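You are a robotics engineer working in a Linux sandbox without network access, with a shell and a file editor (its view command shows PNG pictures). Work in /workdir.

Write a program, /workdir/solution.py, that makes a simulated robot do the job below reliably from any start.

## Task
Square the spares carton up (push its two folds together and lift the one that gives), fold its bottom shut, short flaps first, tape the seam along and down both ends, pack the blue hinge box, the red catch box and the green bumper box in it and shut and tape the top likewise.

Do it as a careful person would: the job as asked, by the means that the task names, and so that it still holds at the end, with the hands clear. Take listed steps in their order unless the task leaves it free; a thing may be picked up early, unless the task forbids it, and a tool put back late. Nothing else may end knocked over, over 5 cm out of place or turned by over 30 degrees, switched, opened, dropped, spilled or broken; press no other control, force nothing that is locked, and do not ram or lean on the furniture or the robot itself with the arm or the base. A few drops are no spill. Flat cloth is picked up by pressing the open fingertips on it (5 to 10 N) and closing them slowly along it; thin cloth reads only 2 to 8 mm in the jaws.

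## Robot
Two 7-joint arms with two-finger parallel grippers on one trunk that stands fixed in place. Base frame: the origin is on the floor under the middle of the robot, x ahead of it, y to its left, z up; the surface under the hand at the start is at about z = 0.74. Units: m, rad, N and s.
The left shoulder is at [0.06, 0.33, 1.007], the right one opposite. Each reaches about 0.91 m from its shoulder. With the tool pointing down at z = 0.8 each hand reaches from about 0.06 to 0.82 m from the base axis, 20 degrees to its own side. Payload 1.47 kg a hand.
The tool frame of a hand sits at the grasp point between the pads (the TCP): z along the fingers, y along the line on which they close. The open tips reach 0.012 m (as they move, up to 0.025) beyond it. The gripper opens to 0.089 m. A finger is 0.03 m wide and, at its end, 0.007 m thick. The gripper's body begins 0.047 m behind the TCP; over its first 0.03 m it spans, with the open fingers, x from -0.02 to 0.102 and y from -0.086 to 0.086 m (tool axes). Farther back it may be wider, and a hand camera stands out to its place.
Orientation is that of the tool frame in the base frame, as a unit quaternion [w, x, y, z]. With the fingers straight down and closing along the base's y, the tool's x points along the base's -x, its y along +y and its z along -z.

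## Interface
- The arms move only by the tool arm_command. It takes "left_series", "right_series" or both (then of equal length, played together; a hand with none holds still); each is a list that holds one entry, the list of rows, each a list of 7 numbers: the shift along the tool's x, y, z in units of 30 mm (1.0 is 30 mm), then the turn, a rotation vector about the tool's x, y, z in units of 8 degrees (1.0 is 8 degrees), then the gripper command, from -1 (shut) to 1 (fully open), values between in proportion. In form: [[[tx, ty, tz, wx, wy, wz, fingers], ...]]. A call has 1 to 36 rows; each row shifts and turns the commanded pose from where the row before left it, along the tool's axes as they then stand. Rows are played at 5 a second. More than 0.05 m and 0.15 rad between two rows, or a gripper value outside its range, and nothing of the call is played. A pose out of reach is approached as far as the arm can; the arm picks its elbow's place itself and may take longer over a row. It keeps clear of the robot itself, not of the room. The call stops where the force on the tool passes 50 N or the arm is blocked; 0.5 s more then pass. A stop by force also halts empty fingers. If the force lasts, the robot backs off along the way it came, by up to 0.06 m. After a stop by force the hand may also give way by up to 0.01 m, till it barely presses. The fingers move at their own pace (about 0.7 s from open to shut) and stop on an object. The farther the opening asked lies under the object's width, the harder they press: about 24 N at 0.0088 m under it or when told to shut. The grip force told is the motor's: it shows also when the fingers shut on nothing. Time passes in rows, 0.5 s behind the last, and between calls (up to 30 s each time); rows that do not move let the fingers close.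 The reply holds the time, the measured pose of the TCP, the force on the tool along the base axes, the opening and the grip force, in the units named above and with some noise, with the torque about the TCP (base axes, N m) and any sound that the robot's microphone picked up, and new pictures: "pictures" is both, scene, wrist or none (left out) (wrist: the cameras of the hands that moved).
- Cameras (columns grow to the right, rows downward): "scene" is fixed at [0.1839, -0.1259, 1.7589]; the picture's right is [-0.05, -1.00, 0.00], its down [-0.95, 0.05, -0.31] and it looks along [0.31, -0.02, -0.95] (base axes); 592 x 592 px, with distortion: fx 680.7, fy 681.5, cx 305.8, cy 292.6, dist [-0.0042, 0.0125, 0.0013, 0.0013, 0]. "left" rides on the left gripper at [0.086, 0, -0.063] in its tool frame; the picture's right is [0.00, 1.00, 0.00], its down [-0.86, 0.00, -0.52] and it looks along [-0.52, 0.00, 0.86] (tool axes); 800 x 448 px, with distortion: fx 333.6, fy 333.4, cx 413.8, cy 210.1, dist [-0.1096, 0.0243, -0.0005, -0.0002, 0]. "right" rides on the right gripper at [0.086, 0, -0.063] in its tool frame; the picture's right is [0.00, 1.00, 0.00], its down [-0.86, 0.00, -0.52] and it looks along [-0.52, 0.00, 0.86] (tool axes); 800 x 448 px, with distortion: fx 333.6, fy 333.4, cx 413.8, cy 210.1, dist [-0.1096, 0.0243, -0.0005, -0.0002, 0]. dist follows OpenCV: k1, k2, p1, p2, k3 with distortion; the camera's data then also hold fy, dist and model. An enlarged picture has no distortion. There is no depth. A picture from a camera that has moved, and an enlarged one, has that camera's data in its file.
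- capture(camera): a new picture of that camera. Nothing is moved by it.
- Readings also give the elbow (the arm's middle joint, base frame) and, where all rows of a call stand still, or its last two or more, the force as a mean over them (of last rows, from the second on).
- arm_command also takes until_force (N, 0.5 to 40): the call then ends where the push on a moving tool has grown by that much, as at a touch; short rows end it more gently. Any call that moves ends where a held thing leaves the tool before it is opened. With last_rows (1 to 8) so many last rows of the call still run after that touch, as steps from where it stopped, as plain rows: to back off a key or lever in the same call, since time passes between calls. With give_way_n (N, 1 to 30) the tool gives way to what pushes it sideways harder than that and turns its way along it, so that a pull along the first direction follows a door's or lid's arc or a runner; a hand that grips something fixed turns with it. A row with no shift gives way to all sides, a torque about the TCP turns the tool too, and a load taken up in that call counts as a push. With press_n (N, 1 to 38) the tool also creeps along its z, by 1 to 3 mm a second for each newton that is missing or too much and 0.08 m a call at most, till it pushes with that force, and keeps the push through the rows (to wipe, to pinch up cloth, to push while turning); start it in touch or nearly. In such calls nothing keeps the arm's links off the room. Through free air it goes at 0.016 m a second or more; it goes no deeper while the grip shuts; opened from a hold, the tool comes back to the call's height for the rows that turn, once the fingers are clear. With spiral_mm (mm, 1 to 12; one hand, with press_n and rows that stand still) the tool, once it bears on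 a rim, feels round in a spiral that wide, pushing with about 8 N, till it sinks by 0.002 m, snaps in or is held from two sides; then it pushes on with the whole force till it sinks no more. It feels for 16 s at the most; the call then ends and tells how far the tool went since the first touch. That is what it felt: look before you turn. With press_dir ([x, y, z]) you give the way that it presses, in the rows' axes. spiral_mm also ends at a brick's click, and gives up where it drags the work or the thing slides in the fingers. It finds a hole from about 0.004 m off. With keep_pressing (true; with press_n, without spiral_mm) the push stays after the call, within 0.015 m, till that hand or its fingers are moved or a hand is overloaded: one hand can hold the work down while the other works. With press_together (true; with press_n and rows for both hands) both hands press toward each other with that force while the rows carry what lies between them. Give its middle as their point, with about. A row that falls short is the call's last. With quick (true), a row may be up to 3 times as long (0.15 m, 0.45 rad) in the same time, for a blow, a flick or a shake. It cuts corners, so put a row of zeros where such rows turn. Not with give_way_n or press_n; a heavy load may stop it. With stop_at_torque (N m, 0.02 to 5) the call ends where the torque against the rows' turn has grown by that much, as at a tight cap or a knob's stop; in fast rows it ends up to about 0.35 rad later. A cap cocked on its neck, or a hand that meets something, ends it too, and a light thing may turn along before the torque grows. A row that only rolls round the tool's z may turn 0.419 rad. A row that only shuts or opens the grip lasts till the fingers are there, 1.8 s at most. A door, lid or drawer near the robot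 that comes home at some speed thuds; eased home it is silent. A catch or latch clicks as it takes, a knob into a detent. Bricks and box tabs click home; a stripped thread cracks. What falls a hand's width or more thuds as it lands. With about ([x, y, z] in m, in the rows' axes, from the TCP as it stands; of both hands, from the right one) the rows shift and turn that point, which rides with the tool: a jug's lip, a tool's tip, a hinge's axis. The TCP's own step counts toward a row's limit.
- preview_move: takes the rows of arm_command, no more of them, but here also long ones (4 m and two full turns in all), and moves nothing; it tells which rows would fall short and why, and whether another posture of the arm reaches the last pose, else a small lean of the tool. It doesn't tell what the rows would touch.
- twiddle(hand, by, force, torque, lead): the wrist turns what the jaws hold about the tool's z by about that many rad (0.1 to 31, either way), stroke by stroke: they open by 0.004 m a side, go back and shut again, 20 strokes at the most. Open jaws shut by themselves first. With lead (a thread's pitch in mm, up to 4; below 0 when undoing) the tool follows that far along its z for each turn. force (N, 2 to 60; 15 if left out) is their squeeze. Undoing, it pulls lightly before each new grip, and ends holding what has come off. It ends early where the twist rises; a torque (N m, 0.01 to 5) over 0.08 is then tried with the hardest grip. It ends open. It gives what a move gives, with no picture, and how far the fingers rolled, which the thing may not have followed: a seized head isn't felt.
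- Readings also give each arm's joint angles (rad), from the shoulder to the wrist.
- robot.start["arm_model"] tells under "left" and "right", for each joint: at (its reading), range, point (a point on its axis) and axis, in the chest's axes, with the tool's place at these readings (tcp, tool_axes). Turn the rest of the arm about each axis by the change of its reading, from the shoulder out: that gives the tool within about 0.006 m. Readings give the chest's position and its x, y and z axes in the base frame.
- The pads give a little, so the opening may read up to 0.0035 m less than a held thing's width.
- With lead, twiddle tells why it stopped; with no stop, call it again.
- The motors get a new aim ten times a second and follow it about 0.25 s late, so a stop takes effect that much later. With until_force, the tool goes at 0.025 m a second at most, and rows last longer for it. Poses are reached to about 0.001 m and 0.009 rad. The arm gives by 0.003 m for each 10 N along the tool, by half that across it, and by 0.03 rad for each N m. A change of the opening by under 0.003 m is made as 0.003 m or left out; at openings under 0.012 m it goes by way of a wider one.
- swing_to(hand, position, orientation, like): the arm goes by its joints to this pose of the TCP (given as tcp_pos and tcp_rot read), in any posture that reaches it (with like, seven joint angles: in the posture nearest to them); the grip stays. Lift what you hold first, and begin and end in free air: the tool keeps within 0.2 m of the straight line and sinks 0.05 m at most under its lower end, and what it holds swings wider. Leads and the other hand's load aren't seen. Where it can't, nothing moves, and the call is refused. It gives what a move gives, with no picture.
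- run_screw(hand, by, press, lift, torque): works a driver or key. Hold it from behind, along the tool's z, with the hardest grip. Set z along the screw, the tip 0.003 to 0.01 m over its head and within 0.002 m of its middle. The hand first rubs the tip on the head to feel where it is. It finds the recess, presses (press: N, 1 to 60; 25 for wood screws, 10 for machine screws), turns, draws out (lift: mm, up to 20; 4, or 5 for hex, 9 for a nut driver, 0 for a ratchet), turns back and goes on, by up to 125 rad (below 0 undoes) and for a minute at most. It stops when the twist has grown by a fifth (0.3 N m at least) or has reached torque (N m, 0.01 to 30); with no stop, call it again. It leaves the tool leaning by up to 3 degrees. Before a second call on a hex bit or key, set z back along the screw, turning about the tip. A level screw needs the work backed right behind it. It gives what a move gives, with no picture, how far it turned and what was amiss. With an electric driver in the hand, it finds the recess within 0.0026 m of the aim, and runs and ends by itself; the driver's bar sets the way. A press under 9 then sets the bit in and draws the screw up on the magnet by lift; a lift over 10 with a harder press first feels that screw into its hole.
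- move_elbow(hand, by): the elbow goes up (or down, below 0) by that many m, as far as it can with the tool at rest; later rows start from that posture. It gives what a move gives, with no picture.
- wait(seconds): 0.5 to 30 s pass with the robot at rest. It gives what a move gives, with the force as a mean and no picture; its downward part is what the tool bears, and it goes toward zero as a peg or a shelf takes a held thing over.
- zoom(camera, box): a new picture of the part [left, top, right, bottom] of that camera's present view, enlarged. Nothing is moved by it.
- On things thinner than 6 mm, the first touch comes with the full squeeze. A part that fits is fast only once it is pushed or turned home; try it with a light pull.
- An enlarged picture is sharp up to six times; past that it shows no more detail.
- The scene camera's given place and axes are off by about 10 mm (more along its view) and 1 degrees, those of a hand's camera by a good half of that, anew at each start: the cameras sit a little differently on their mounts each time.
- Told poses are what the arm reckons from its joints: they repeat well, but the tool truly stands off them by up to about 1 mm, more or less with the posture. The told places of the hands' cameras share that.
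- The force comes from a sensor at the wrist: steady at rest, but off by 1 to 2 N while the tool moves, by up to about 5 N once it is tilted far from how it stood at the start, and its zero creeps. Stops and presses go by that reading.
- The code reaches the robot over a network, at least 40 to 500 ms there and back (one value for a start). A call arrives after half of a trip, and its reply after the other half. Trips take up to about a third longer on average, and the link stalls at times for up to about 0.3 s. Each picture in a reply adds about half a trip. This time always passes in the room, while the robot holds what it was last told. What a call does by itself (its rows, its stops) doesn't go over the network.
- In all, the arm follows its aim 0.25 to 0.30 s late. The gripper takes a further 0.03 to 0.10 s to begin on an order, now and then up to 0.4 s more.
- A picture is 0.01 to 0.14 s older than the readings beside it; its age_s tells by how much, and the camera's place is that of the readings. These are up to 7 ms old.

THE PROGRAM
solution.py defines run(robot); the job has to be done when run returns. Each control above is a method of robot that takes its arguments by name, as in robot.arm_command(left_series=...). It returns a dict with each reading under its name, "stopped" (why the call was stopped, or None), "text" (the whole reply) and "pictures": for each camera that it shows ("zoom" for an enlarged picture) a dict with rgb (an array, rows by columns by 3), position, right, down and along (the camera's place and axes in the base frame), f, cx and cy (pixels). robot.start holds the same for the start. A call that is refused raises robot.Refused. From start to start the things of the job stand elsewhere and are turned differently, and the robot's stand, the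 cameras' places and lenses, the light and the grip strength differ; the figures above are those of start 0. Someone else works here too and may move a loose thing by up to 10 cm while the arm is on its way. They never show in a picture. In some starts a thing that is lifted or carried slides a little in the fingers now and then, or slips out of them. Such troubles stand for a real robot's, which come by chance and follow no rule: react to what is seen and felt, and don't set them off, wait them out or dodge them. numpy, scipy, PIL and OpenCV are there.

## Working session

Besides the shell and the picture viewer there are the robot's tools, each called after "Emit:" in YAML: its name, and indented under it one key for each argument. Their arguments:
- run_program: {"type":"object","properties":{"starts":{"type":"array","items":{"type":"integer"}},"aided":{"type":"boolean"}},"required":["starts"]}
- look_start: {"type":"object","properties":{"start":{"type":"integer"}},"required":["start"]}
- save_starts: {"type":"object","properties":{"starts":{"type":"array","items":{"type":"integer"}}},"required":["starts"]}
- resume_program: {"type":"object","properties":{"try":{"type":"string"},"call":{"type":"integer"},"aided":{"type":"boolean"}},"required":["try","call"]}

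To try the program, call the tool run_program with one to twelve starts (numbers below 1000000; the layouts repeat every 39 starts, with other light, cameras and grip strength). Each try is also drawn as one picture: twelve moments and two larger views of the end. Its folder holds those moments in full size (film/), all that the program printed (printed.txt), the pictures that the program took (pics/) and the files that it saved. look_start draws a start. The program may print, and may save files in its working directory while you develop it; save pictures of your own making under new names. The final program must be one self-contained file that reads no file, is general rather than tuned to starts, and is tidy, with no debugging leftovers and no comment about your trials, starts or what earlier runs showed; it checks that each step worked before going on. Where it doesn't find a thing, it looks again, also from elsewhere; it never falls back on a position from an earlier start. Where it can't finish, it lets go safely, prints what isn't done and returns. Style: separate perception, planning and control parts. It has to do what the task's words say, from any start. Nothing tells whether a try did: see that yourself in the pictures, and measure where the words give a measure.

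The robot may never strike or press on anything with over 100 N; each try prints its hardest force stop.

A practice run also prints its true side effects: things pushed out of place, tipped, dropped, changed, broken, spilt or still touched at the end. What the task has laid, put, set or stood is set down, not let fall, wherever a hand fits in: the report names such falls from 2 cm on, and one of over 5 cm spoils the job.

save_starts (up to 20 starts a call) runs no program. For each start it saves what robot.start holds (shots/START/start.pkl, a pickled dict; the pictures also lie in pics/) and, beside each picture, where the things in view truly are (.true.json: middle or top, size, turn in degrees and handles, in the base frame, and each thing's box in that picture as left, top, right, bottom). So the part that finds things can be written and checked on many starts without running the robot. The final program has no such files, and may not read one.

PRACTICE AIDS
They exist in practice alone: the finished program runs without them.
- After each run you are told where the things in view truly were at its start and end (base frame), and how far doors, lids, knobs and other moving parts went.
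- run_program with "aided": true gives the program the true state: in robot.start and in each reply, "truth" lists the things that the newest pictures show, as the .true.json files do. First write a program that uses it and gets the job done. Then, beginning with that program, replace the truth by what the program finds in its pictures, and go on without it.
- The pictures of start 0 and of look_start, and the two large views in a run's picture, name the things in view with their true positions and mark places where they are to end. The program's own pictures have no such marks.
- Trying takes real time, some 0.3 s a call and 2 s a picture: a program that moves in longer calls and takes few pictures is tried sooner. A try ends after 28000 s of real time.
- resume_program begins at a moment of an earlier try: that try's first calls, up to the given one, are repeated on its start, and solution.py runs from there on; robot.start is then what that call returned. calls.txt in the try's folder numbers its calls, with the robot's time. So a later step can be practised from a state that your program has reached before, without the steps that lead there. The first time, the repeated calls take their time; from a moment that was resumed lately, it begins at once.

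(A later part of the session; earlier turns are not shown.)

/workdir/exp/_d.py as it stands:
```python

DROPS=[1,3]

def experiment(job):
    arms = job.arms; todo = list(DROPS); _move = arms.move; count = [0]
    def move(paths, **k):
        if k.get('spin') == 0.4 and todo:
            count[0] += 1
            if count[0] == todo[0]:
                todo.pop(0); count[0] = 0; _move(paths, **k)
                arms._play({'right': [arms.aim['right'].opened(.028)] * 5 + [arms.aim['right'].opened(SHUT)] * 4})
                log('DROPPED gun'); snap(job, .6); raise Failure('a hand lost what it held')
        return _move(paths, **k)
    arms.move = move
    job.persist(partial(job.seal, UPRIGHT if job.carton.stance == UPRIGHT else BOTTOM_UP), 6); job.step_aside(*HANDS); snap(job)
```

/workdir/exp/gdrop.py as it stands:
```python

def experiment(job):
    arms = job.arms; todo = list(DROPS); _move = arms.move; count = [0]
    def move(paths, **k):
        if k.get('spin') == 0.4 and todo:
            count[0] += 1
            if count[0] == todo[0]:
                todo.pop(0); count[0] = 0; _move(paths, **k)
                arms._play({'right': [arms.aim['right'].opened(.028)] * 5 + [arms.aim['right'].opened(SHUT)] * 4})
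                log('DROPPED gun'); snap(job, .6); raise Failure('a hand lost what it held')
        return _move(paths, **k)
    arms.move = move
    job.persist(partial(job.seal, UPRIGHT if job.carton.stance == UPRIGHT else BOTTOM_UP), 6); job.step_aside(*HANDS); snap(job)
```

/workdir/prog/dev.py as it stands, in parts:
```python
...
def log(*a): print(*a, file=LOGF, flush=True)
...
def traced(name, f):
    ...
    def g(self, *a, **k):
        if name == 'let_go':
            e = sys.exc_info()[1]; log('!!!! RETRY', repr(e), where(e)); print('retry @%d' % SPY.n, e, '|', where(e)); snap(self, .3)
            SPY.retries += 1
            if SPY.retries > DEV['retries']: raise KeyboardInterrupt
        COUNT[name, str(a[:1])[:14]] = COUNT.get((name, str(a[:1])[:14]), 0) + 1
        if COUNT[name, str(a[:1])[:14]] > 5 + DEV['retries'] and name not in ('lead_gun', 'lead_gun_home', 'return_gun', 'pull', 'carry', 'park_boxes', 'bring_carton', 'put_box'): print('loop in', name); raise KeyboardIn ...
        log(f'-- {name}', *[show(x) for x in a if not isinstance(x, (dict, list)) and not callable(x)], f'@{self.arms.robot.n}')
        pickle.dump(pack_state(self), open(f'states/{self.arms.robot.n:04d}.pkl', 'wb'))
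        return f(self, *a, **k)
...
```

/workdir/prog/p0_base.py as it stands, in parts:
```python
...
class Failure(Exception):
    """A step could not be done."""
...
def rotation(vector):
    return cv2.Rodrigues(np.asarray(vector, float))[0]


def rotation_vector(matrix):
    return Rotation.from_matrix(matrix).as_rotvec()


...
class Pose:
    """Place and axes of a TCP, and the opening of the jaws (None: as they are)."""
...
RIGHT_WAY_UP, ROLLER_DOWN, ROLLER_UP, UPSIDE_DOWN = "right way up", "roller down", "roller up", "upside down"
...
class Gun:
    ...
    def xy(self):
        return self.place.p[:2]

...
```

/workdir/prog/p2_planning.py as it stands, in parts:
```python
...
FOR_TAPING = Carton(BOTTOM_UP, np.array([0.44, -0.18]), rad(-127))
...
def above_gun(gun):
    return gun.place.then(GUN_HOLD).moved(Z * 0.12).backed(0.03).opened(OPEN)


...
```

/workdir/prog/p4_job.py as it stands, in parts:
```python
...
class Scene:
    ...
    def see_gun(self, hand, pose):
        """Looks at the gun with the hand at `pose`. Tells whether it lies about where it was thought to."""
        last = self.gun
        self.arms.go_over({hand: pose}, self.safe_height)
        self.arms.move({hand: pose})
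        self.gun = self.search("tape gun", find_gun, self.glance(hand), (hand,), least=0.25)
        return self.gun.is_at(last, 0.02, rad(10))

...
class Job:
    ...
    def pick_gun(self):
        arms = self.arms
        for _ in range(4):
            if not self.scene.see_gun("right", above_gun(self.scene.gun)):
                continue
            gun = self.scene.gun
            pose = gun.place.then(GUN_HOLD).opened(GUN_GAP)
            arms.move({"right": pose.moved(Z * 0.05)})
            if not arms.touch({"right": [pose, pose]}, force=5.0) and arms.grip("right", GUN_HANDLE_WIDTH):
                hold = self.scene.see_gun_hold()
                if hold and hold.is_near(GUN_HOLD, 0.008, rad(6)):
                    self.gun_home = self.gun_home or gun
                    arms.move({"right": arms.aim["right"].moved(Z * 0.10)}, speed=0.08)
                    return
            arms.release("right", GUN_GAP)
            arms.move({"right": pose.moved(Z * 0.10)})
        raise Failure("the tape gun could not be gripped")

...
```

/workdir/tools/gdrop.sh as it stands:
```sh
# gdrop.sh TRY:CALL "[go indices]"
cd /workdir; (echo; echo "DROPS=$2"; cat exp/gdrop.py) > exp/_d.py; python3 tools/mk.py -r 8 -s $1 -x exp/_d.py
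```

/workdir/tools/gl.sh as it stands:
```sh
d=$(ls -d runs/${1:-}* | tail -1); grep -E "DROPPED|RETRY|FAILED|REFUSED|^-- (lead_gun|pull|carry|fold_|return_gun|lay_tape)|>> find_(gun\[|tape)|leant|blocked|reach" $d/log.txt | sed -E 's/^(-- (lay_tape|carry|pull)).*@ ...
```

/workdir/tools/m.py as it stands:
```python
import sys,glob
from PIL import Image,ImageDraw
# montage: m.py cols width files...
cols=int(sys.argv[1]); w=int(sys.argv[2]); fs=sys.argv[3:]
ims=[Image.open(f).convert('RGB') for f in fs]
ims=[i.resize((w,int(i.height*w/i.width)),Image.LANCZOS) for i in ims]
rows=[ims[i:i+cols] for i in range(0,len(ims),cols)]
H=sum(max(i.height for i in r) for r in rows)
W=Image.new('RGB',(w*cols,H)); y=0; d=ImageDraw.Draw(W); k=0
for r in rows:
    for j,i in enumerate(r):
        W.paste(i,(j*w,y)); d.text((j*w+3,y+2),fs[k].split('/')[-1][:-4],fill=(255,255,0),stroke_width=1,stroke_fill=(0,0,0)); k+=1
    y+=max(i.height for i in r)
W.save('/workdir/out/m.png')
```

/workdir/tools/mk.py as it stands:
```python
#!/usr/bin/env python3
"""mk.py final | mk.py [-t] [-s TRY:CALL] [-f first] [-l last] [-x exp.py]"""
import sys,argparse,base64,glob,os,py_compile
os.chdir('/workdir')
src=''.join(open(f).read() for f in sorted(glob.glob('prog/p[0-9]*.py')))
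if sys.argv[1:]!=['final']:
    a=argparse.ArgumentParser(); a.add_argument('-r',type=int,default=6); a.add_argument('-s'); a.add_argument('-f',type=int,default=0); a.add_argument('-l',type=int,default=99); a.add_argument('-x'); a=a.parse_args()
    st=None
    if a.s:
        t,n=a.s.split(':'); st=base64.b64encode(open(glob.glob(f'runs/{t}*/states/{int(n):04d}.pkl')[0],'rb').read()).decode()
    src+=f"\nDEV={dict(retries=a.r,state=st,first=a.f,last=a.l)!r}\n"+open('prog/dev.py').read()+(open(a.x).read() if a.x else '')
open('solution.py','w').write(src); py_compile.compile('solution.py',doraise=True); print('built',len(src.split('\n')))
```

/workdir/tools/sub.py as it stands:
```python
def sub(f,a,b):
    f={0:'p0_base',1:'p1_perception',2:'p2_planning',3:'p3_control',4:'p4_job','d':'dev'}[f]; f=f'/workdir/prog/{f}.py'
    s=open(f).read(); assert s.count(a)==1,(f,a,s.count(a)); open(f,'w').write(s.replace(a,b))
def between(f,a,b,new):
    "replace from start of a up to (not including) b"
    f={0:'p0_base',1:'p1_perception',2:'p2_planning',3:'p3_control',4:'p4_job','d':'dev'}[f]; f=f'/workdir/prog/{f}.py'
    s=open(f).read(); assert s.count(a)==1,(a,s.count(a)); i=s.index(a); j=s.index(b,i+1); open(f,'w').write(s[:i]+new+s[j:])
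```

```bash
cd /workdir; sh tools/gdrop.sh 079_start120:95 "[3,6]"; sed -i 's/-r 8/-r 3/' tools/gdrop.sh; sh tools/gdrop.sh 079_start120:95 "[3,6]"
```

```text
built 2428
built 2428
```

Emit:
resume_program:
  try: "079_start120"
  call: 95
  aided: true

```text
start 120: the program ran to its end; ended at 955 s after 332 calls; force stops 0; side effects: spares tape gun is still touched; picture: runs/088_start120/film.png
truly, at the start (base frame, m): spares carton middle [0.593, 0.01, 0.742], turned -78.0 degrees; blue hinge box middle [0.466, 0.181, 0.758], turned 81.0 degrees; spares carton inside top [0.55, 0.001, 0.813], turned -78.0 degrees; red catch box middle [0.74, 0.273, 0.759], turned -170.0 degrees; green bumper box middle [0.799, 0.096, 0.754], turned -101.0 degrees; spares carton back bottom flap middle [0.538, -0.144, 0.751], turned to 0.0 degrees (shut 90.0, open 0.0); spares carton front bottom flap middle [0.509, -0.007, 0.742], turned to 0.0 degrees (shut 90.0, open 0.0); spares carton left bottom flap middle [0.507, 0.023, 0.748], turned to 0.0 degrees (shut 90.0, open 0.0); spares carton back wall middle [0.622, -0.127, 0.751], turned to 178.0 degrees (shut 90.0, open 0.0); spares carton left wall middle [0.587, 0.04, 0.748], turned to 2.0 degrees (shut 90.0, open 0.0); spares carton back top flap middle [0.707, -0.109, 0.751], turned to 0.0 degrees (shut 90.0, open 0.0); spares carton front top flap middle [0.678, 0.028, 0.742], turned to 0.0 degrees (shut 90.0, open 0.0); spares carton left top flap middle [0.668, 0.057, 0.748], turned to 0.0 degrees (shut 90.0, open 0.0)
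truly, at the end (base frame, m): spares carton middle [0.383, -0.135, 0.861], turned -127.0 degrees; blue hinge box middle [0.471, 0.318, 0.758], turned -80.0 degrees; spares carton inside top [0.44, -0.179, 0.906], turned -127.0 degrees; red catch box middle [0.746, 0.318, 0.759], turned -159.0 degrees; green bumper box middle [0.635, 0.32, 0.754], turned -35.0 degrees; spares carton front bottom flap middle [0.412, -0.157, 0.912], turned to 90.3 degrees (shut 90.0, open 0.0); red tape gun middle [0.503, -0.334, 1.147], turned 55.0 degrees; spares carton left bottom flap middle [0.477, -0.128, 0.908], turned to 90.0 degrees (shut 90.0, open 0.0); spares carton right bottom flap middle [0.399, -0.235, 0.905], turned to 95.4 degrees (shut 90.0, open 0.0); spares carton back bottom flap middle [0.465, -0.206, 0.912], turned to 90.0 degrees (shut 90.0, open 0.0); spares carton left wall middle [0.5, -0.1, 0.861], turned to 87.3 degrees (shut 90.0, open 0.0); spares carton right wall middle [0.376, -0.262, 0.861], turned to 87.3 degrees (shut 90.0, open 0.0); spares carton back wall middle [0.493, -0.227, 0.861], turned to 92.7 degrees (shut 90.0, open 0.0); spares carton front top flap middle [0.384, -0.136, 0.775], turned to 1.8 degrees (shut 90.0, open 0.0); spares carton left top flap middle [0.5, -0.101, 0.779], turned to 0.8 degrees (shut 90.0, open 0.0)
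truly, parts that move: spares carton back bottom flap turns from 90 (shut) to 0 (open) degrees: 0 at the start, 0 to 90.4 on the way, 90 at the end; spares carton front bottom flap turns from 90 (shut) to 0 (open) degrees: 0 at the start, 0 to 90.3 on the way, 90.3 at the end; spares carton left bottom flap turns from 90 (shut) to 0 (open) degrees: 0 at the start, 0 to 140.4 on the way, 90 at the end; spares carton back wall turns from 90 (shut) to 0 (open) degrees: 178 at the start, 89.3 to 178 on the way, 92.7 at the end; spares carton left wall turns from 90 (shut) to 0 (open) degrees: 2 at the start, 2 to 90.8 on the way, 87.3 at the end; spares carton back top flap turns from 90 (shut) to 0 (open) degrees: 0 at the start, 0 to 4.2 on the way, 0.8 at the end; spares carton front top flap turns from 90 (shut) to 0 (open) degrees: 0 at the start, -2.2 to 1.8 on the way, 1.8 at the end; spares carton left top flap turns from 90 (shut) to 0 (open) degrees: 0 at the start, 0 to 0.9 on the way, 0.8 at the end
retry @163 a hand lost what it held | seal>tape>lay_tape>go>move
retry @352 a hand lost what it held | seal>tape>lay_tape>go>move
loop in checked_hold
```

```bash
cd /workdir; sh tools/gl.sh "" 60
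```

```text
-- carry @95
-- fold_short_flaps @112
-- fold_long_flaps @121
  >> find_gun[1] gun (0.6873,-0.5174) h7.1 s=0.77 ERR (1.3,-2.4) h2.1 
-- lay_tape @150
DROPPED gun
!!!! RETRY Failure('a hand lost what it held') seal>tape>lay_tape>go>move
-- return_gun @165
  >> find_gun[2] gun (0.6679,0.2402) h-168.8 s=0.84 ERR (-0.1,0.2) h1.2 
  >> find_gun[1] gun (0.6689,0.2398) h-169.6 s=0.87 ERR (0.9,-0.2) h0.4 
-- lead_gun left @176
-- pull @182
  >> find_gun[1] gun (0.5797,0.1359,0.7911) h-177.7 roller up s=0.27 ERR (-20.3,27.9) h-6.7 right way up
  >> find_gun[1] gun (0.5999,0.1087) h-170.4 s=0.92 ERR (-0.1,0.7) h0.6 
  >> find_gun[1] gun (0.6003,0.1084) h-170.1 s=0.93 ERR (0.3,0.4) h0.9 
-- lead_gun left @201
  >> find_gun[1] gun (0.5824,0.1178) h-90.0 s=0.91 ERR (-0.6,-0.2) h0.0 
  >> find_gun[1] gun (0.5831,0.1173) h-89.7 s=0.93 ERR (0.1,-0.7) h0.3 
-- lead_gun right @217
  >> find_gun[1] gun (0.6488,-0.4193) h-89.8 s=0.93 ERR (0.8,-0.3) h0.2 
-- carry @235
  >> find_gun[1] gun (0.6488,-0.4190) h-89.9 s=0.92 ERR (0.8,-0.0) h0.1 
-- lead_gun right @254
  >> find_gun[1] gun (0.5796,-0.4801) h6.2 s=0.87 ERR (0.6,-1.1) h-0.8 
  >> find_gun[1] gun (0.5808,-0.4802) h7.1 s=0.93 ERR (1.8,-1.2) h0.1 
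-- lead_gun right @270
  >> find_gun[1] gun (0.6884,-0.5194) h7.3 s=0.94 ERR (1.4,-1.4) h0.3 
-- carry @289
-- fold_long_flaps @304
  >> find_gun[1] gun (0.6888,-0.5207) h9.5 s=0.77 ERR (1.8,-2.7) h2.5 
-- lay_tape @332
DROPPED gun
!!!! RETRY Failure('a hand lost what it held') seal>tape>lay_tape>go>move
-- return_gun @354
  >> find_gun[1] gun (0.6919,-0.5235) h10.8 s=0.93 ERR (1.9,-0.5) h0.8 
  >> find_tape[3] [0.094 0.    0.034]
-- fold_long_flaps @377
  >> find_gun[1] gun (0.6928,-0.5253) h12.9 s=0.76 ERR (2.8,-2.3) h2.9 
-- lay_tape @406
FAILED too many retries
```

```bash
cd /workdir; python3 - <<'E'
exec(open('/workdir/tools/sub.py').read())
sub('d',"('lead_gun', 'lead_gun_home',","('checked_hold', 'lead_gun', 'lead_gun_home',")
E
sh tools/gdrop.sh 088_start120:377 "[]"
```

```text
built 2428
```

Emit:
resume_program:
  try: "088_start120"
  call: 377
  aided: true

```text
start 120: the program ran to its end; ended at 932 s after 44 calls; force stops 2, the hardest at 63 N; side effects: none; picture: runs/089_start120/film.png
truly, at the start (base frame, m): spares carton middle [0.593, 0.01, 0.742], turned -78.0 degrees; blue hinge box middle [0.466, 0.181, 0.758], turned 81.0 degrees; spares carton inside top [0.55, 0.001, 0.813], turned -78.0 degrees; red catch box middle [0.74, 0.273, 0.759], turned -170.0 degrees; green bumper box middle [0.799, 0.096, 0.754], turned -101.0 degrees; spares carton back bottom flap middle [0.538, -0.144, 0.751], turned to 0.0 degrees (shut 90.0, open 0.0); spares carton front bottom flap middle [0.509, -0.007, 0.742], turned to 0.0 degrees (shut 90.0, open 0.0); spares carton left bottom flap middle [0.507, 0.023, 0.748], turned to 0.0 degrees (shut 90.0, open 0.0); spares carton back wall middle [0.622, -0.127, 0.751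], turned to 178.0 degrees (shut 90.0, open 0.0); spares carton left wall middle [0.587, 0.04, 0.748], turned to 2.0 degrees (shut 90.0, open 0.0); spares carton back top flap middle [0.707, -0.109, 0.751], turned to 0.0 degrees (shut 90.0, open 0.0); spares carton front top flap middle [0.678, 0.028, 0.742], turned to 0.0 degrees (shut 90.0, open 0.0); spares carton left top flap middle [0.668, 0.057, 0.748], turned to 0.0 degrees (shut 90.0, open 0.0)
truly, at the end (base frame, m): spares carton middle [0.387, -0.132, 0.861], turned -127.0 degrees; blue hinge box middle [0.437, 0.358, 0.758], turned -91.0 degrees; red catch box middle [0.742, 0.276, 0.759], turned -174.0 degrees; green bumper box middle [0.589, 0.373, 0.754], turned -61.0 degrees; spares carton front bottom flap middle [0.409, -0.149, 0.934], turned to 53.1 degrees (shut 90.0, open 0.0); spares carton left bottom flap middle [0.483, -0.123, 0.91], turned to 87.6 degrees (shut 90.0, open 0.0); spares carton back bottom flap middle [0.477, -0.203, 0.934], turned to 53.1 degrees (shut 90.0, open 0.0); spares carton right bottom flap middle [0.404, -0.229, 0.905], turned to 95.4 degrees (shut 90.0, open 0.0); spares carton left wall middle [0.505, -0.095, 0.861], turned to 89.2 degrees (shut 90.0, open 0.0); spares carton back wall middle [0.5, -0.22, 0.861], turned to 90.8 degrees (shut 90.0, open 0.0); spares carton right wall middle [0.382, -0.258, 0.861], turned to 89.2 degrees (shut 90.0, open 0.0); spares carton front top flap middle [0.387, -0.133, 0.775], turned to 1.2 degrees (shut 90.0, open 0.0); spares carton left top flap middle [0.505, -0.095, 0.779], turned to -0.1 degrees (shut 90.0, open 0.0); spares carton back top flap middle [0.5, -0.22, 0.775], turned to 1.0 degrees (shut 90.0, open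 0.0); spares carton right top flap middle [0.382, -0.257, 0.779], turned to -0.0 degrees (shut 90.0, open 0.0)
truly, parts that move: spares carton back bottom flap turns from 90 (shut) to 0 (open) degrees: 0 at the start, 0 to 90.4 on the way, 53.1 at the end; spares carton front bottom flap turns from 90 (shut) to 0 (open) degrees: 0 at the start, 0 to 90.3 on the way, 53.1 at the end; spares carton left bottom flap turns from 90 (shut) to 0 (open) degrees: 0 at the start, 0 to 140.4 on the way, 87.6 at the end; spares carton back wall turns from 90 (shut) to 0 (open) degrees: 178 at the start, 88.7 to 178 on the way, 90.8 at the end; spares carton left wall turns from 90 (shut) to 0 (open) degrees: 2 at the start, 2 to 91.3 on the way, 89.2 at the end; spares carton back top flap turns from 90 (shut) to 0 (open) degrees: 0 at the start, 0 to 3.8 on the way, 1 at the end; spares carton front top flap turns from 90 (shut) to 0 (open) degrees: 0 at the start, -2 to 1.2 on the way, 1.2 at the end; spares carton left top flap turns from 90 (shut) to 0 (open) degrees: 0 at the start, -0.1 to 0 on the way, -0.1 at the end
retry @411 the right arm found no way (it found no way there; nothing moved) | seal>pick_gun>see_gun>go_over>travel>swing
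CONTACT @413 ['stopped in row 7 (left hand): the arm was blocked (hand on the other arm); the commanded pose is now the measured one']
retry @414 a hand was blocked | see_carton>look>go_over>rise
CONTACT @417 ['stopped in row 2 (left hand): the arm was blocked (hand on the other arm); the commanded pose is now the measured one']
retry @417 a hand was blocked | see_carton>look>go_over>rise
retry @420 a hand was blocked | see_carton>look>go_over>travel
```

```bash
cd /workdir; sh tools/gl.sh "" 60; grep -o "heard.*" runs/089*/log.txt | tr '\n' ';'
```

```text
  >> find_tape[3] [0.182 0.    0.034]
-- fold_long_flaps @382
  >> find_gun[1] None s=0.00
  >> find_gun[1] gun (0.5170,0.2741) h-168.3 s=0.52
  >> find_gun[1] gun (0.5180,0.2731) h-169.1 s=0.54
  >> find_gun[1] gun (0.7496,0.2103) h148.1 s=0.30
[410] 922s x33 |l F(-3.5,-3.3,18.0) |r F(2.9,3.6,0.3) e(84,88,22) r(35.6,-7.1,-58.9) !! right hand out of reach, : row 22 (row 22:
[411] swing_to REFUSED it found no way there; nothing moved
!!!! RETRY Failure('the right arm found no way (it found no way there; nothing moved)') seal>pick_gun>see_gun>go_over>travel>swing
[413] 925s x7 |l F(-0.4,-0.1,0.1) e(-9,-16,-43) r(-2.6,1.5,0.1) !! stopped in row 7 (left hand): the arm was blocked (hand on the 
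!!!! RETRY Failure('a hand was blocked') see_carton>look>go_over>rise
[417] 929s x2 |l F(-0.3,-0.1,0.4) e(-8,-12,-34) r(-1.1,1.2,-0.3) !! stopped in row 2 (left hand): the arm was blocked (hand on the
!!!! RETRY Failure('a hand was blocked') see_carton>look>go_over>rise
!!!! RETRY Failure('a hand was blocked') see_carton>look>go_over>travel
FAILED too many retries
```

```bash
cd /workdir; python3 - <<'E'
exec(open('/workdir/tools/sub.py').read())
sub(4,'''        for _ in range(4):
            if not self.scene.see_gun("right", above_gun(self.scene.gun)):
                continue
            gun = self.scene.gun
''','''        for _ in range(4):
            gun = self.scene.gun
            if gun.stance != RIGHT_WAY_UP or gun.xy[1] > FOR_TAPING.xy[1]:
                raise Failure("the tape gun does not lie ready for the right hand")
            if not self.scene.see_gun("right", above_gun(gun)):
                continue
            gun = self.scene.gun
''')
s=open('/workdir/exp/gdrop.py').read()
s=s.replace("if count[0] == todo[0]:\n","if count[0] == -todo[0]:\n                todo.pop(0); count[0] = 0; _move(paths, **k); log('DROPPED not'); raise Failure('slipped')\n            if count[0] == todo[0]:\n")
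open('/workdir/exp/gdrop.py','w').write(s)
E
sh tools/gdrop.sh 079_start120:95 "[-4,-7,-10]"
```

```text
built 2433
```

Emit:
resume_program:
  try: "079_start120"
  call: 95
  aided: true

```text
start 120: the program ran to its end; ended at 885 s after 311 calls; force stops 0; side effects: none; picture: runs/090_start120/film.png
truly, at the start (base frame, m): spares carton middle [0.593, 0.01, 0.742], turned -78.0 degrees; blue hinge box middle [0.466, 0.181, 0.758], turned 81.0 degrees; spares carton inside top [0.55, 0.001, 0.813], turned -78.0 degrees; red catch box middle [0.74, 0.273, 0.759], turned -170.0 degrees; green bumper box middle [0.799, 0.096, 0.754], turned -101.0 degrees; spares carton back bottom flap middle [0.538, -0.144, 0.751], turned to 0.0 degrees (shut 90.0, open 0.0); spares carton front bottom flap middle [0.509, -0.007, 0.742], turned to 0.0 degrees (shut 90.0, open 0.0); spares carton left bottom flap middle [0.507, 0.023, 0.748], turned to 0.0 degrees (shut 90.0, open 0.0); spares carton back wall middle [0.622, -0.127, 0.751], turned to 178.0 degrees (shut 90.0, open 0.0); spares carton left wall middle [0.587, 0.04, 0.748], turned to 2.0 degrees (shut 90.0, open 0.0); spares carton back top flap middle [0.707, -0.109, 0.751], turned to 0.0 degrees (shut 90.0, open 0.0); spares carton front top flap middle [0.678, 0.028, 0.742], turned to 0.0 degrees (shut 90.0, open 0.0); spares carton left top flap middle [0.668, 0.057, 0.748], turned to 0.0 degrees (shut 90.0, open 0.0)
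truly, at the end (base frame, m): spares carton middle [0.387, -0.133, 0.861], turned -127.0 degrees; blue hinge box middle [0.471, 0.318, 0.758], turned -80.0 degrees; spares carton inside top [0.445, -0.176, 0.906], turned -127.0 degrees; red catch box middle [0.74, 0.273, 0.759], turned -170.0 degrees; green bumper box middle [0.635, 0.32, 0.754], turned -35.0 degrees; spares carton right bottom flap middle [0.405, -0.233, 0.908], turned to 90.0 degrees (shut 90.0, open 0.0); spares carton right wall middle [0.382, -0.261, 0.861], turned to 87.3 degrees (shut 90.0, open 0.0); spares carton back bottom flap middle [0.47, -0.203, 0.912], turned to 89.7 degrees (shut 90.0, open 0.0); spares carton back wall middle [0.499, -0.224, 0.861], turned to 92.7 degrees (shut 90.0, open 0.0); spares carton front bottom flap middle [0.416, -0.155, 0.912], turned to 90.3 degrees (shut 90.0, open 0.0); spares carton right top flap middle [0.382, -0.26, 0.779], turned to -0.0 degrees (shut 90.0, open 0.0); spares carton left bottom flap middle [0.481, -0.125, 0.908], turned to 90.0 degrees (shut 90.0, open 0.0); spares carton back top flap middle [0.498, -0.224, 0.775], turned to 0.8 degrees (shut 90.0, open 0.0); spares carton left wall middle [0.504, -0.097, 0.861], turned to 87.3 degrees (shut 90.0, open 0.0); spares carton front top flap middle [0.388, -0.134, 0.775], turned to 1.4 degrees (shut 90.0, open 0.0); spares carton left top flap middle [0.504, -0.097, 0.779], turned to 0.0 degrees (shut 90.0, open 0.0)
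truly, parts that move: spares carton back bottom flap turns from 90 (shut) to 0 (open) degrees: 0 at the start, 0 to 90.3 on the way, 89.7 at the end; spares carton front bottom flap turns from 90 (shut) to 0 (open) degrees: 0 at the start, 0 to 90.3 on the way, 90.3 at the end; spares carton left bottom flap turns from 90 (shut) to 0 (open) degrees: 0 at the start, 0 to 145 on the way, 90 at the end; spares carton back wall turns from 90 (shut) to 0 (open) degrees: 178 at the start, 89.9 to 178 on the way, 92.7 at the end; spares carton left wall turns from 90 (shut) to 0 (open) degrees: 2 at the start, 2 to 90.1 on the way, 87.3 at the end; spares carton back top flap turns from 90 (shut) to 0 (open) degrees: 0 at the start, 0 to 4.2 on the way, 0.8 at the end; spares carton front top flap turns from 90 (shut) to 0 (open) degrees: 0 at the start, -2 to 1.9 on the way, 1.4 at the end; spares carton left top flap turns from 90 (shut) to 0 (open) degrees: 0 at the start, 0 to 0 on the way, 0 at the end
retry @162 slipped | seal>tape>lay_tape>go>move
retry @227 slipped | seal>tape>lay_tape>go>move
retry @302 slipped | seal>tape>lay_tape>go>move
finished @406
```

```bash
cd /workdir; sh tools/gl.sh "" 60 | grep -v find_gun; grep -oE "heard.*|^-- lay_tape" runs/090*/log.txt | tr '\n' ';' | sed 's/heard: //g'
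```

```text
-- carry @95
-- fold_short_flaps @112
-- fold_long_flaps @121
-- lay_tape @150
DROPPED not
!!!! RETRY Failure('slipped') seal>tape>lay_tape>go>move
-- return_gun @164
-- fold_long_flaps @182
-- lay_tape @210
DROPPED not
!!!! RETRY Failure('slipped') seal>tape>lay_tape>go>move
-- return_gun @229
  >> find_tape[3] [0.042 0.    0.034]
-- fold_long_flaps @252
-- lay_tape @281
DROPPED not
!!!! RETRY Failure('slipped') seal>tape>lay_tape>go>move
-- return_gun @304
  >> find_tape[3] [0.    0.    0.034]
-- fold_long_flaps @327
-- lay_tape @353
-- return_gun @385
  >> find_tape[3] [0. 0. 0.]
-- lay_tape;rip;rip;snap;-- lay_tape;rip;rip;rip;rip, rip, rip;rip, rip;snap;-- lay_tape;rip;rip;rip;rip, rip, rip;rip, rip;rip, rip;snap;-- lay_tape;rip;rip;rip;rip, rip, rip;rip, rip;rip, rip;rip;rip;snap;
```

```bash
cd /workdir; python3 - <<'E'
s=open('/workdir/exp/gdrop.py').read()
s=s.replace("if count[0] == todo[0]:\n","if 0 < todo[0] < 1:\n                a, b = arms.aim['right'], paths['right'][0]; f = todo[0]; todo[0] = 1\n                paths = {'right': Pose(a.p + (b.p - a.p) * f, a.R @ rotation(rotation_vector(a.R.T @ b.R) * f))}\n            if count[0] == todo[0]:\n")
open('/workdir/exp/gdrop.py','w').write(s)
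E
sh tools/gdrop.sh 079_start120:307 "[0.5,1]"
```

```text
built 2436
```

Emit:
resume_program:
  try: "079_start120"
  call: 307
  aided: true

```text
start 120: the program ran to its end; ended at 1168 s after 192 calls; force stops 0; side effects: none; picture: runs/091_start120/film.png
truly, at the start (base frame, m): spares carton middle [0.593, 0.01, 0.742], turned -78.0 degrees; blue hinge box middle [0.466, 0.181, 0.758], turned 81.0 degrees; spares carton inside top [0.55, 0.001, 0.813], turned -78.0 degrees; red catch box middle [0.74, 0.273, 0.759], turned -170.0 degrees; green bumper box middle [0.799, 0.096, 0.754], turned -101.0 degrees; spares carton back bottom flap middle [0.538, -0.144, 0.751], turned to 0.0 degrees (shut 90.0, open 0.0); spares carton front bottom flap middle [0.509, -0.007, 0.742], turned to 0.0 degrees (shut 90.0, open 0.0); spares carton left bottom flap middle [0.507, 0.023, 0.748], turned to 0.0 degrees (shut 90.0, open 0.0); spares carton back wall middle [0.622, -0.127, 0.751], turned to 178.0 degrees (shut 90.0, open 0.0); spares carton left wall middle [0.587, 0.04, 0.748], turned to 2.0 degrees (shut 90.0, open 0.0); spares carton back top flap middle [0.707, -0.109, 0.751], turned to 0.0 degrees (shut 90.0, open 0.0); spares carton front top flap middle [0.678, 0.028, 0.742], turned to 0.0 degrees (shut 90.0, open 0.0); spares carton left top flap middle [0.668, 0.057, 0.748], turned to 0.0 degrees (shut 90.0, open 0.0)
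truly, at the end (base frame, m): spares carton middle [0.412, -0.286, 0.792], turned -174.0 degrees; blue hinge box middle [0.472, 0.317, 0.758], turned -80.0 degrees; spares carton right top flap middle [0.338, -0.221, 0.841], turned to 87.8 degrees (shut 90.0, open 0.0); spares carton front top flap middle [0.413, -0.289, 0.879], turned to -5.6 degrees (shut 90.0, open 0.0); spares carton back top flap middle [0.398, -0.171, 0.865], turned to 53.0 degrees (shut 90.0, open 0.0); spares carton right wall middle [0.302, -0.225, 0.792], turned to 88.9 degrees (shut 90.0, open 0.0); spares carton back wall middle [0.395, -0.143, 0.792], turned to 91.1 degrees (shut 90.0, open 0.0); spares carton left top flap middle [0.469, -0.208, 0.84], turned to 89.2 degrees (shut 90.0, open 0.0); spares carton front bottom flap middle [0.409, -0.25, 0.742], turned to 90.0 degrees (shut 90.0, open 0.0); spares carton left wall middle [0.505, -0.203, 0.792], turned to 88.9 degrees (shut 90.0, open 0.0); spares carton left bottom flap middle [0.469, -0.208, 0.745], turned to 89.7 degrees (shut 90.0, open 0.0)
truly, parts that move: spares carton back bottom flap turns from 90 (shut) to 0 (open) degrees: 0 at the start, 0 to 90 on the way, 90 at the end; spares carton front bottom flap turns from 90 (shut) to 0 (open) degrees: 0 at the start, 0 to 90.2 on the way, 90 at the end; spares carton left bottom flap turns from 90 (shut) to 0 (open) degrees: 0 at the start, 0 to 89.9 on the way, 89.7 at the end; spares carton back wall turns from 90 (shut) to 0 (open) degrees: 178 at the start, 91.1 to 178 on the way, 91.1 at the end; spares carton left wall turns from 90 (shut) to 0 (open) degrees: 2 at the start, 2 to 88.9 on the way, 88.9 at the end; spares carton back top flap turns from 90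 (shut) to 0 (open) degrees: 0 at the start, -50.8 to 90.3 on the way, 53 at the end; spares carton front top flap turns from 90 (shut) to 0 (open) degrees: 0 at the start, -50.9 to 90.3 on the way, -5.6 at the end; spares carton left top flap turns from 90 (shut) to 0 (open) degrees: 0 at the start, 0 to 147.3 on the way, 89.2 at the end
retry @322 the long flaps jammed | seal>fold_long_flaps
retry @366 a hand lost what it held | seal>tape>lay_tape>go>move
retry @453 a hand lost what it held | seal>tape>lay_tape>go>move
retry @498 the right arm found no way (it found no way there; nothing moved) | seal>return_gun>lead_gun_home>carry>go_over>go_over>travel>swing
```

```bash
cd /workdir; sh tools/gl.sh "" 60 | awk '/find_gun/{l=$0;next}{if(l)print l;l="";print}'
```

```text
-- fold_short_flaps @307
-- fold_long_flaps @317
!!!! RETRY Failure('the long flaps jammed') seal>fold_long_flaps
-- fold_long_flaps @330
  >> find_gun[1] gun (0.6893,-0.5192) h6.8 s=0.78
-- lay_tape @361
DROPPED gun
!!!! RETRY Failure('a hand lost what it held') seal>tape>lay_tape>go>move
-- return_gun @368
  >> find_gun[1] gun (0.7196,-0.5202) h8.4 s=0.93 ERR (1.6,-1.2) h0.4 
-- carry @387
  >> find_gun[1] gun (0.7192,-0.5202) h8.4 s=0.93 ERR (1.2,-1.2) h0.4 
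-- carry @410
-- fold_long_flaps @423
  >> find_gun[1] gun (0.7199,-0.5218) h10.6 s=0.77
-- lay_tape @448
DROPPED gun
!!!! RETRY Failure('a hand lost what it held') seal>tape>lay_tape>go>move
-- return_gun @455
  >> find_gun[1] gun (0.7768,-0.5133) h9.8 s=0.88 ERR (0.8,-0.3) h-0.2 
-- carry @472
[473] 1123s x24 |l F(-0.0,-0.1,2.2) |r F(-0.0,-1.0,0.5) e(-77,34,21) r(2.9,-7.7,20.6) !! right hand out of reach, : row 17 (row 17
[476] swing_to REFUSED it found no way there; nothing moved
-- return_gun @482
  >> find_gun[1] gun (0.7768,-0.5135) h10.3 s=0.86 ERR (0.8,-0.5) h0.3 
-- carry @494
[495] 1165s x24 |l F(-0.3,-0.1,2.2) |r F(0.0,-1.6,0.6) e(-64,39,21) r(4.6,-7.1,22.3) !! right hand out of reach, : row 17 (row 17:
[498] swing_to REFUSED it found no way there; nothing moved
FAILED too many retries
```

```bash
cd /workdir; grep -n "blue\|shows_inside" runs/079_start120/log.txt | cut -c1-150 | tail; cat runs/079_start120/printed.txt | tail -3; ls runs/079_start120 runs/079_start120/film; sed -n 1,30p runs/091_start120/log.txt | cut -c1-210; python3 tools/m.py 3 520 runs/079_start120/film/*07* runs/079_start120/film/*08* runs/079_start120/film/*09* runs/091_start120/film/*07* runs/091_start120/film/*08* runs/091_start120/film/*09*
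```

```text
25:  >> find_box_again[1] blue (0.4658,0.1793) h80.8 s=0.67 0.0s
35:  >> find_box_again[1] blue (0.4716,0.3179) h-79.4 s=0.67 0.0s
36:  >> find_box[1] blue (0.4707,0.3175) h99.4 s=0.68 0.7s
283:-- pack_box blue @250
284:-- pick_box blue Grasp(hand='left', turn=0.0, lean=0.15707963267948966, depth=0.013) @250
287:  >> find_box_again[1] blue (0.4695,0.3161) h-79.7 s=0.79 0.0s
290:  >> find_box_again[1] blue (0.4710,0.3160) h-80.1 s=0.65 0.0s
302:  >> shows_inside[1] True 0.0s
324:  >> shows_inside[1] True 0.0s
353:  >> shows_inside[1] True 0.0s
finished @400
runs/079_start120:
calls.txt
film
film.png
joints.txt
log.txt
looks
pics
printed.txt
solution.py
states

runs/079_start120/film:
00_0s.png
01_57s.png
02_92s.png
03_125s.png
04_159s.png
05_224s.png
06_298s.png
07_414s.png
08_529s.png
09_654s.png
10_909s.png
11_974s.png
-- seal upright @307
-- bring_carton upright @307
-- fold_short_flaps @307
[308] 744s x1 |l F(-0.4,-0.5,-0.2) e(-0,-1,-15)
[309] 749s x20 |l F(-0.2,-1.0,-0.1) e(0,-0,-14) |r F(-0.9,-0.9,0.5)
[310] 754s x19 |l F(-0.2,-1.0,0.0) |r F(-1.0,-0.5,1.0)
[311] 759s x24 |l F(1.2,0.2,3.0) e(3,0,3) |r F(-7.0,-3.3,12.7) e(-4,-0,7)
[312] 775s wait |r F(-6.9,-3.0,12.6)
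[313] 778s x13 |l F(-0.2,-0.8,-0.1) |r F(-1.3,-0.6,0.4)
[314] 779s x3 |l F(-0.3,-0.5,0.0) |r F(-0.9,-0.1,-0.1)
[315] 783s x12 |l F(-0.4,-0.7,-0.1) |r F(-1.5,-0.3,0.4)
  >> find_carton[2] upright (0.4322,-0.1758) h-129.3 a92.6 (-50,83,-48,89,90,90,90,91) s=0.87 ERR (0.0,0.5) h0.2 a0.3 true(-51,84,-51,89) 1.5s
-- fold_long_flaps @317
[318] 789s x17 |l F(-0.2,0.1,0.4) |r F(-0.7,0.4,0.4)
[319] 791s x4 |l F(-0.3,0.0,0.6) |r F(-1.0,0.1,0.1)
[320] 794s x13 |l F(-0.1,0.0,0.7) |r F(-1.2,0.0,0.4)
[321] 801s x35 |l F(-0.7,-3.8,0.7) e(-1,-17,15) |r F(-0.5,2.8,2.3) e(1,21,19) !! stopped in row 31 (left hand): touch
[322] 805s x16 |l F(-0.3,0.4,0.7) e(1,1,-0) |r F(-1.3,0.3,0.2) e(0,-1,-1)
!!!! RETRY Failure('the long flaps jammed') seal>fold_long_flaps
   snap frtf=6 batf=-6 baw=92 letf=89 ritf=84 frbf=90 riw=88 lew=88 lebf=90 babf=90 ribf=90 red(0.073,0.022,0.026)y91t0 gre(0.003,0.020,0.018)y90t0
-- let_go @323
[324] 807s x8 |l F(-0.3,0.2,0.6) |r F(-0.9,0.3,0.3)
[325] 812s x17 |l F(-0.4,-0.8,-0.1) |r F(-1.8,-0.0,0.5)
  >> find_carton[2] upright (0.4507,-0.1887) h-128.1 a92.0 (-7,83,7,88,90,90,90,91) s=0.86 ERR (0.0,0.3) h0.5 a-0.3 true(-6,84,6,89) 3.5s
[328] 820s x14 |l F(-0.4,-0.3,0.3) |r F(-1.5,-1.0,0.4)
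-- seal upright @330
-- bring_carton upright @330
-- fold_long_flaps @330
[331] 824s x14 |l F(-0.2,0.1,0.3) |r F(-1.6,0.8,0.3)
[332] 825s x3 |l F(-0.3,-0.1,0.7) |r F(-1.4,0.4,-0.2)
```

```bash
cd /workdir; python3 tools/mk.py; cat tools/sm.sh tools/ls.sh | cut -c1-260
```

```text
built 2416
# sm.sh run : tape lengths (mm down each end) per try + table edges + parking places
cd /workdir; python3 tools/tp.py $1 | awk '{print $2, gsub(/#/,"",$(NF-1))*2+2, gsub(/#/,"",$NF)*2+2}' | paste - - | paste - -
#!/bin/bash
# summary of a run: steps with time, perception results, oddities
d=$(ls -d runs/${1:-}* | tail -1)
awk '/^\[/{t=$2} /^--|^====|>>|!!!!|FAILED|REFUSED/{print t, $0; next} /!!|swing_to/{ if ($0 !~ /heard: (rip|snap)/ && $0 !~ /hand\): touch/) print }' $d/log.txt | grep -v -E "${2:-^$}" | sed -E 's/Grasp\(hand=.(l|r)[a-z]*., turn=([-0-9.]{1,4})[0-9]*, lean=([0
```

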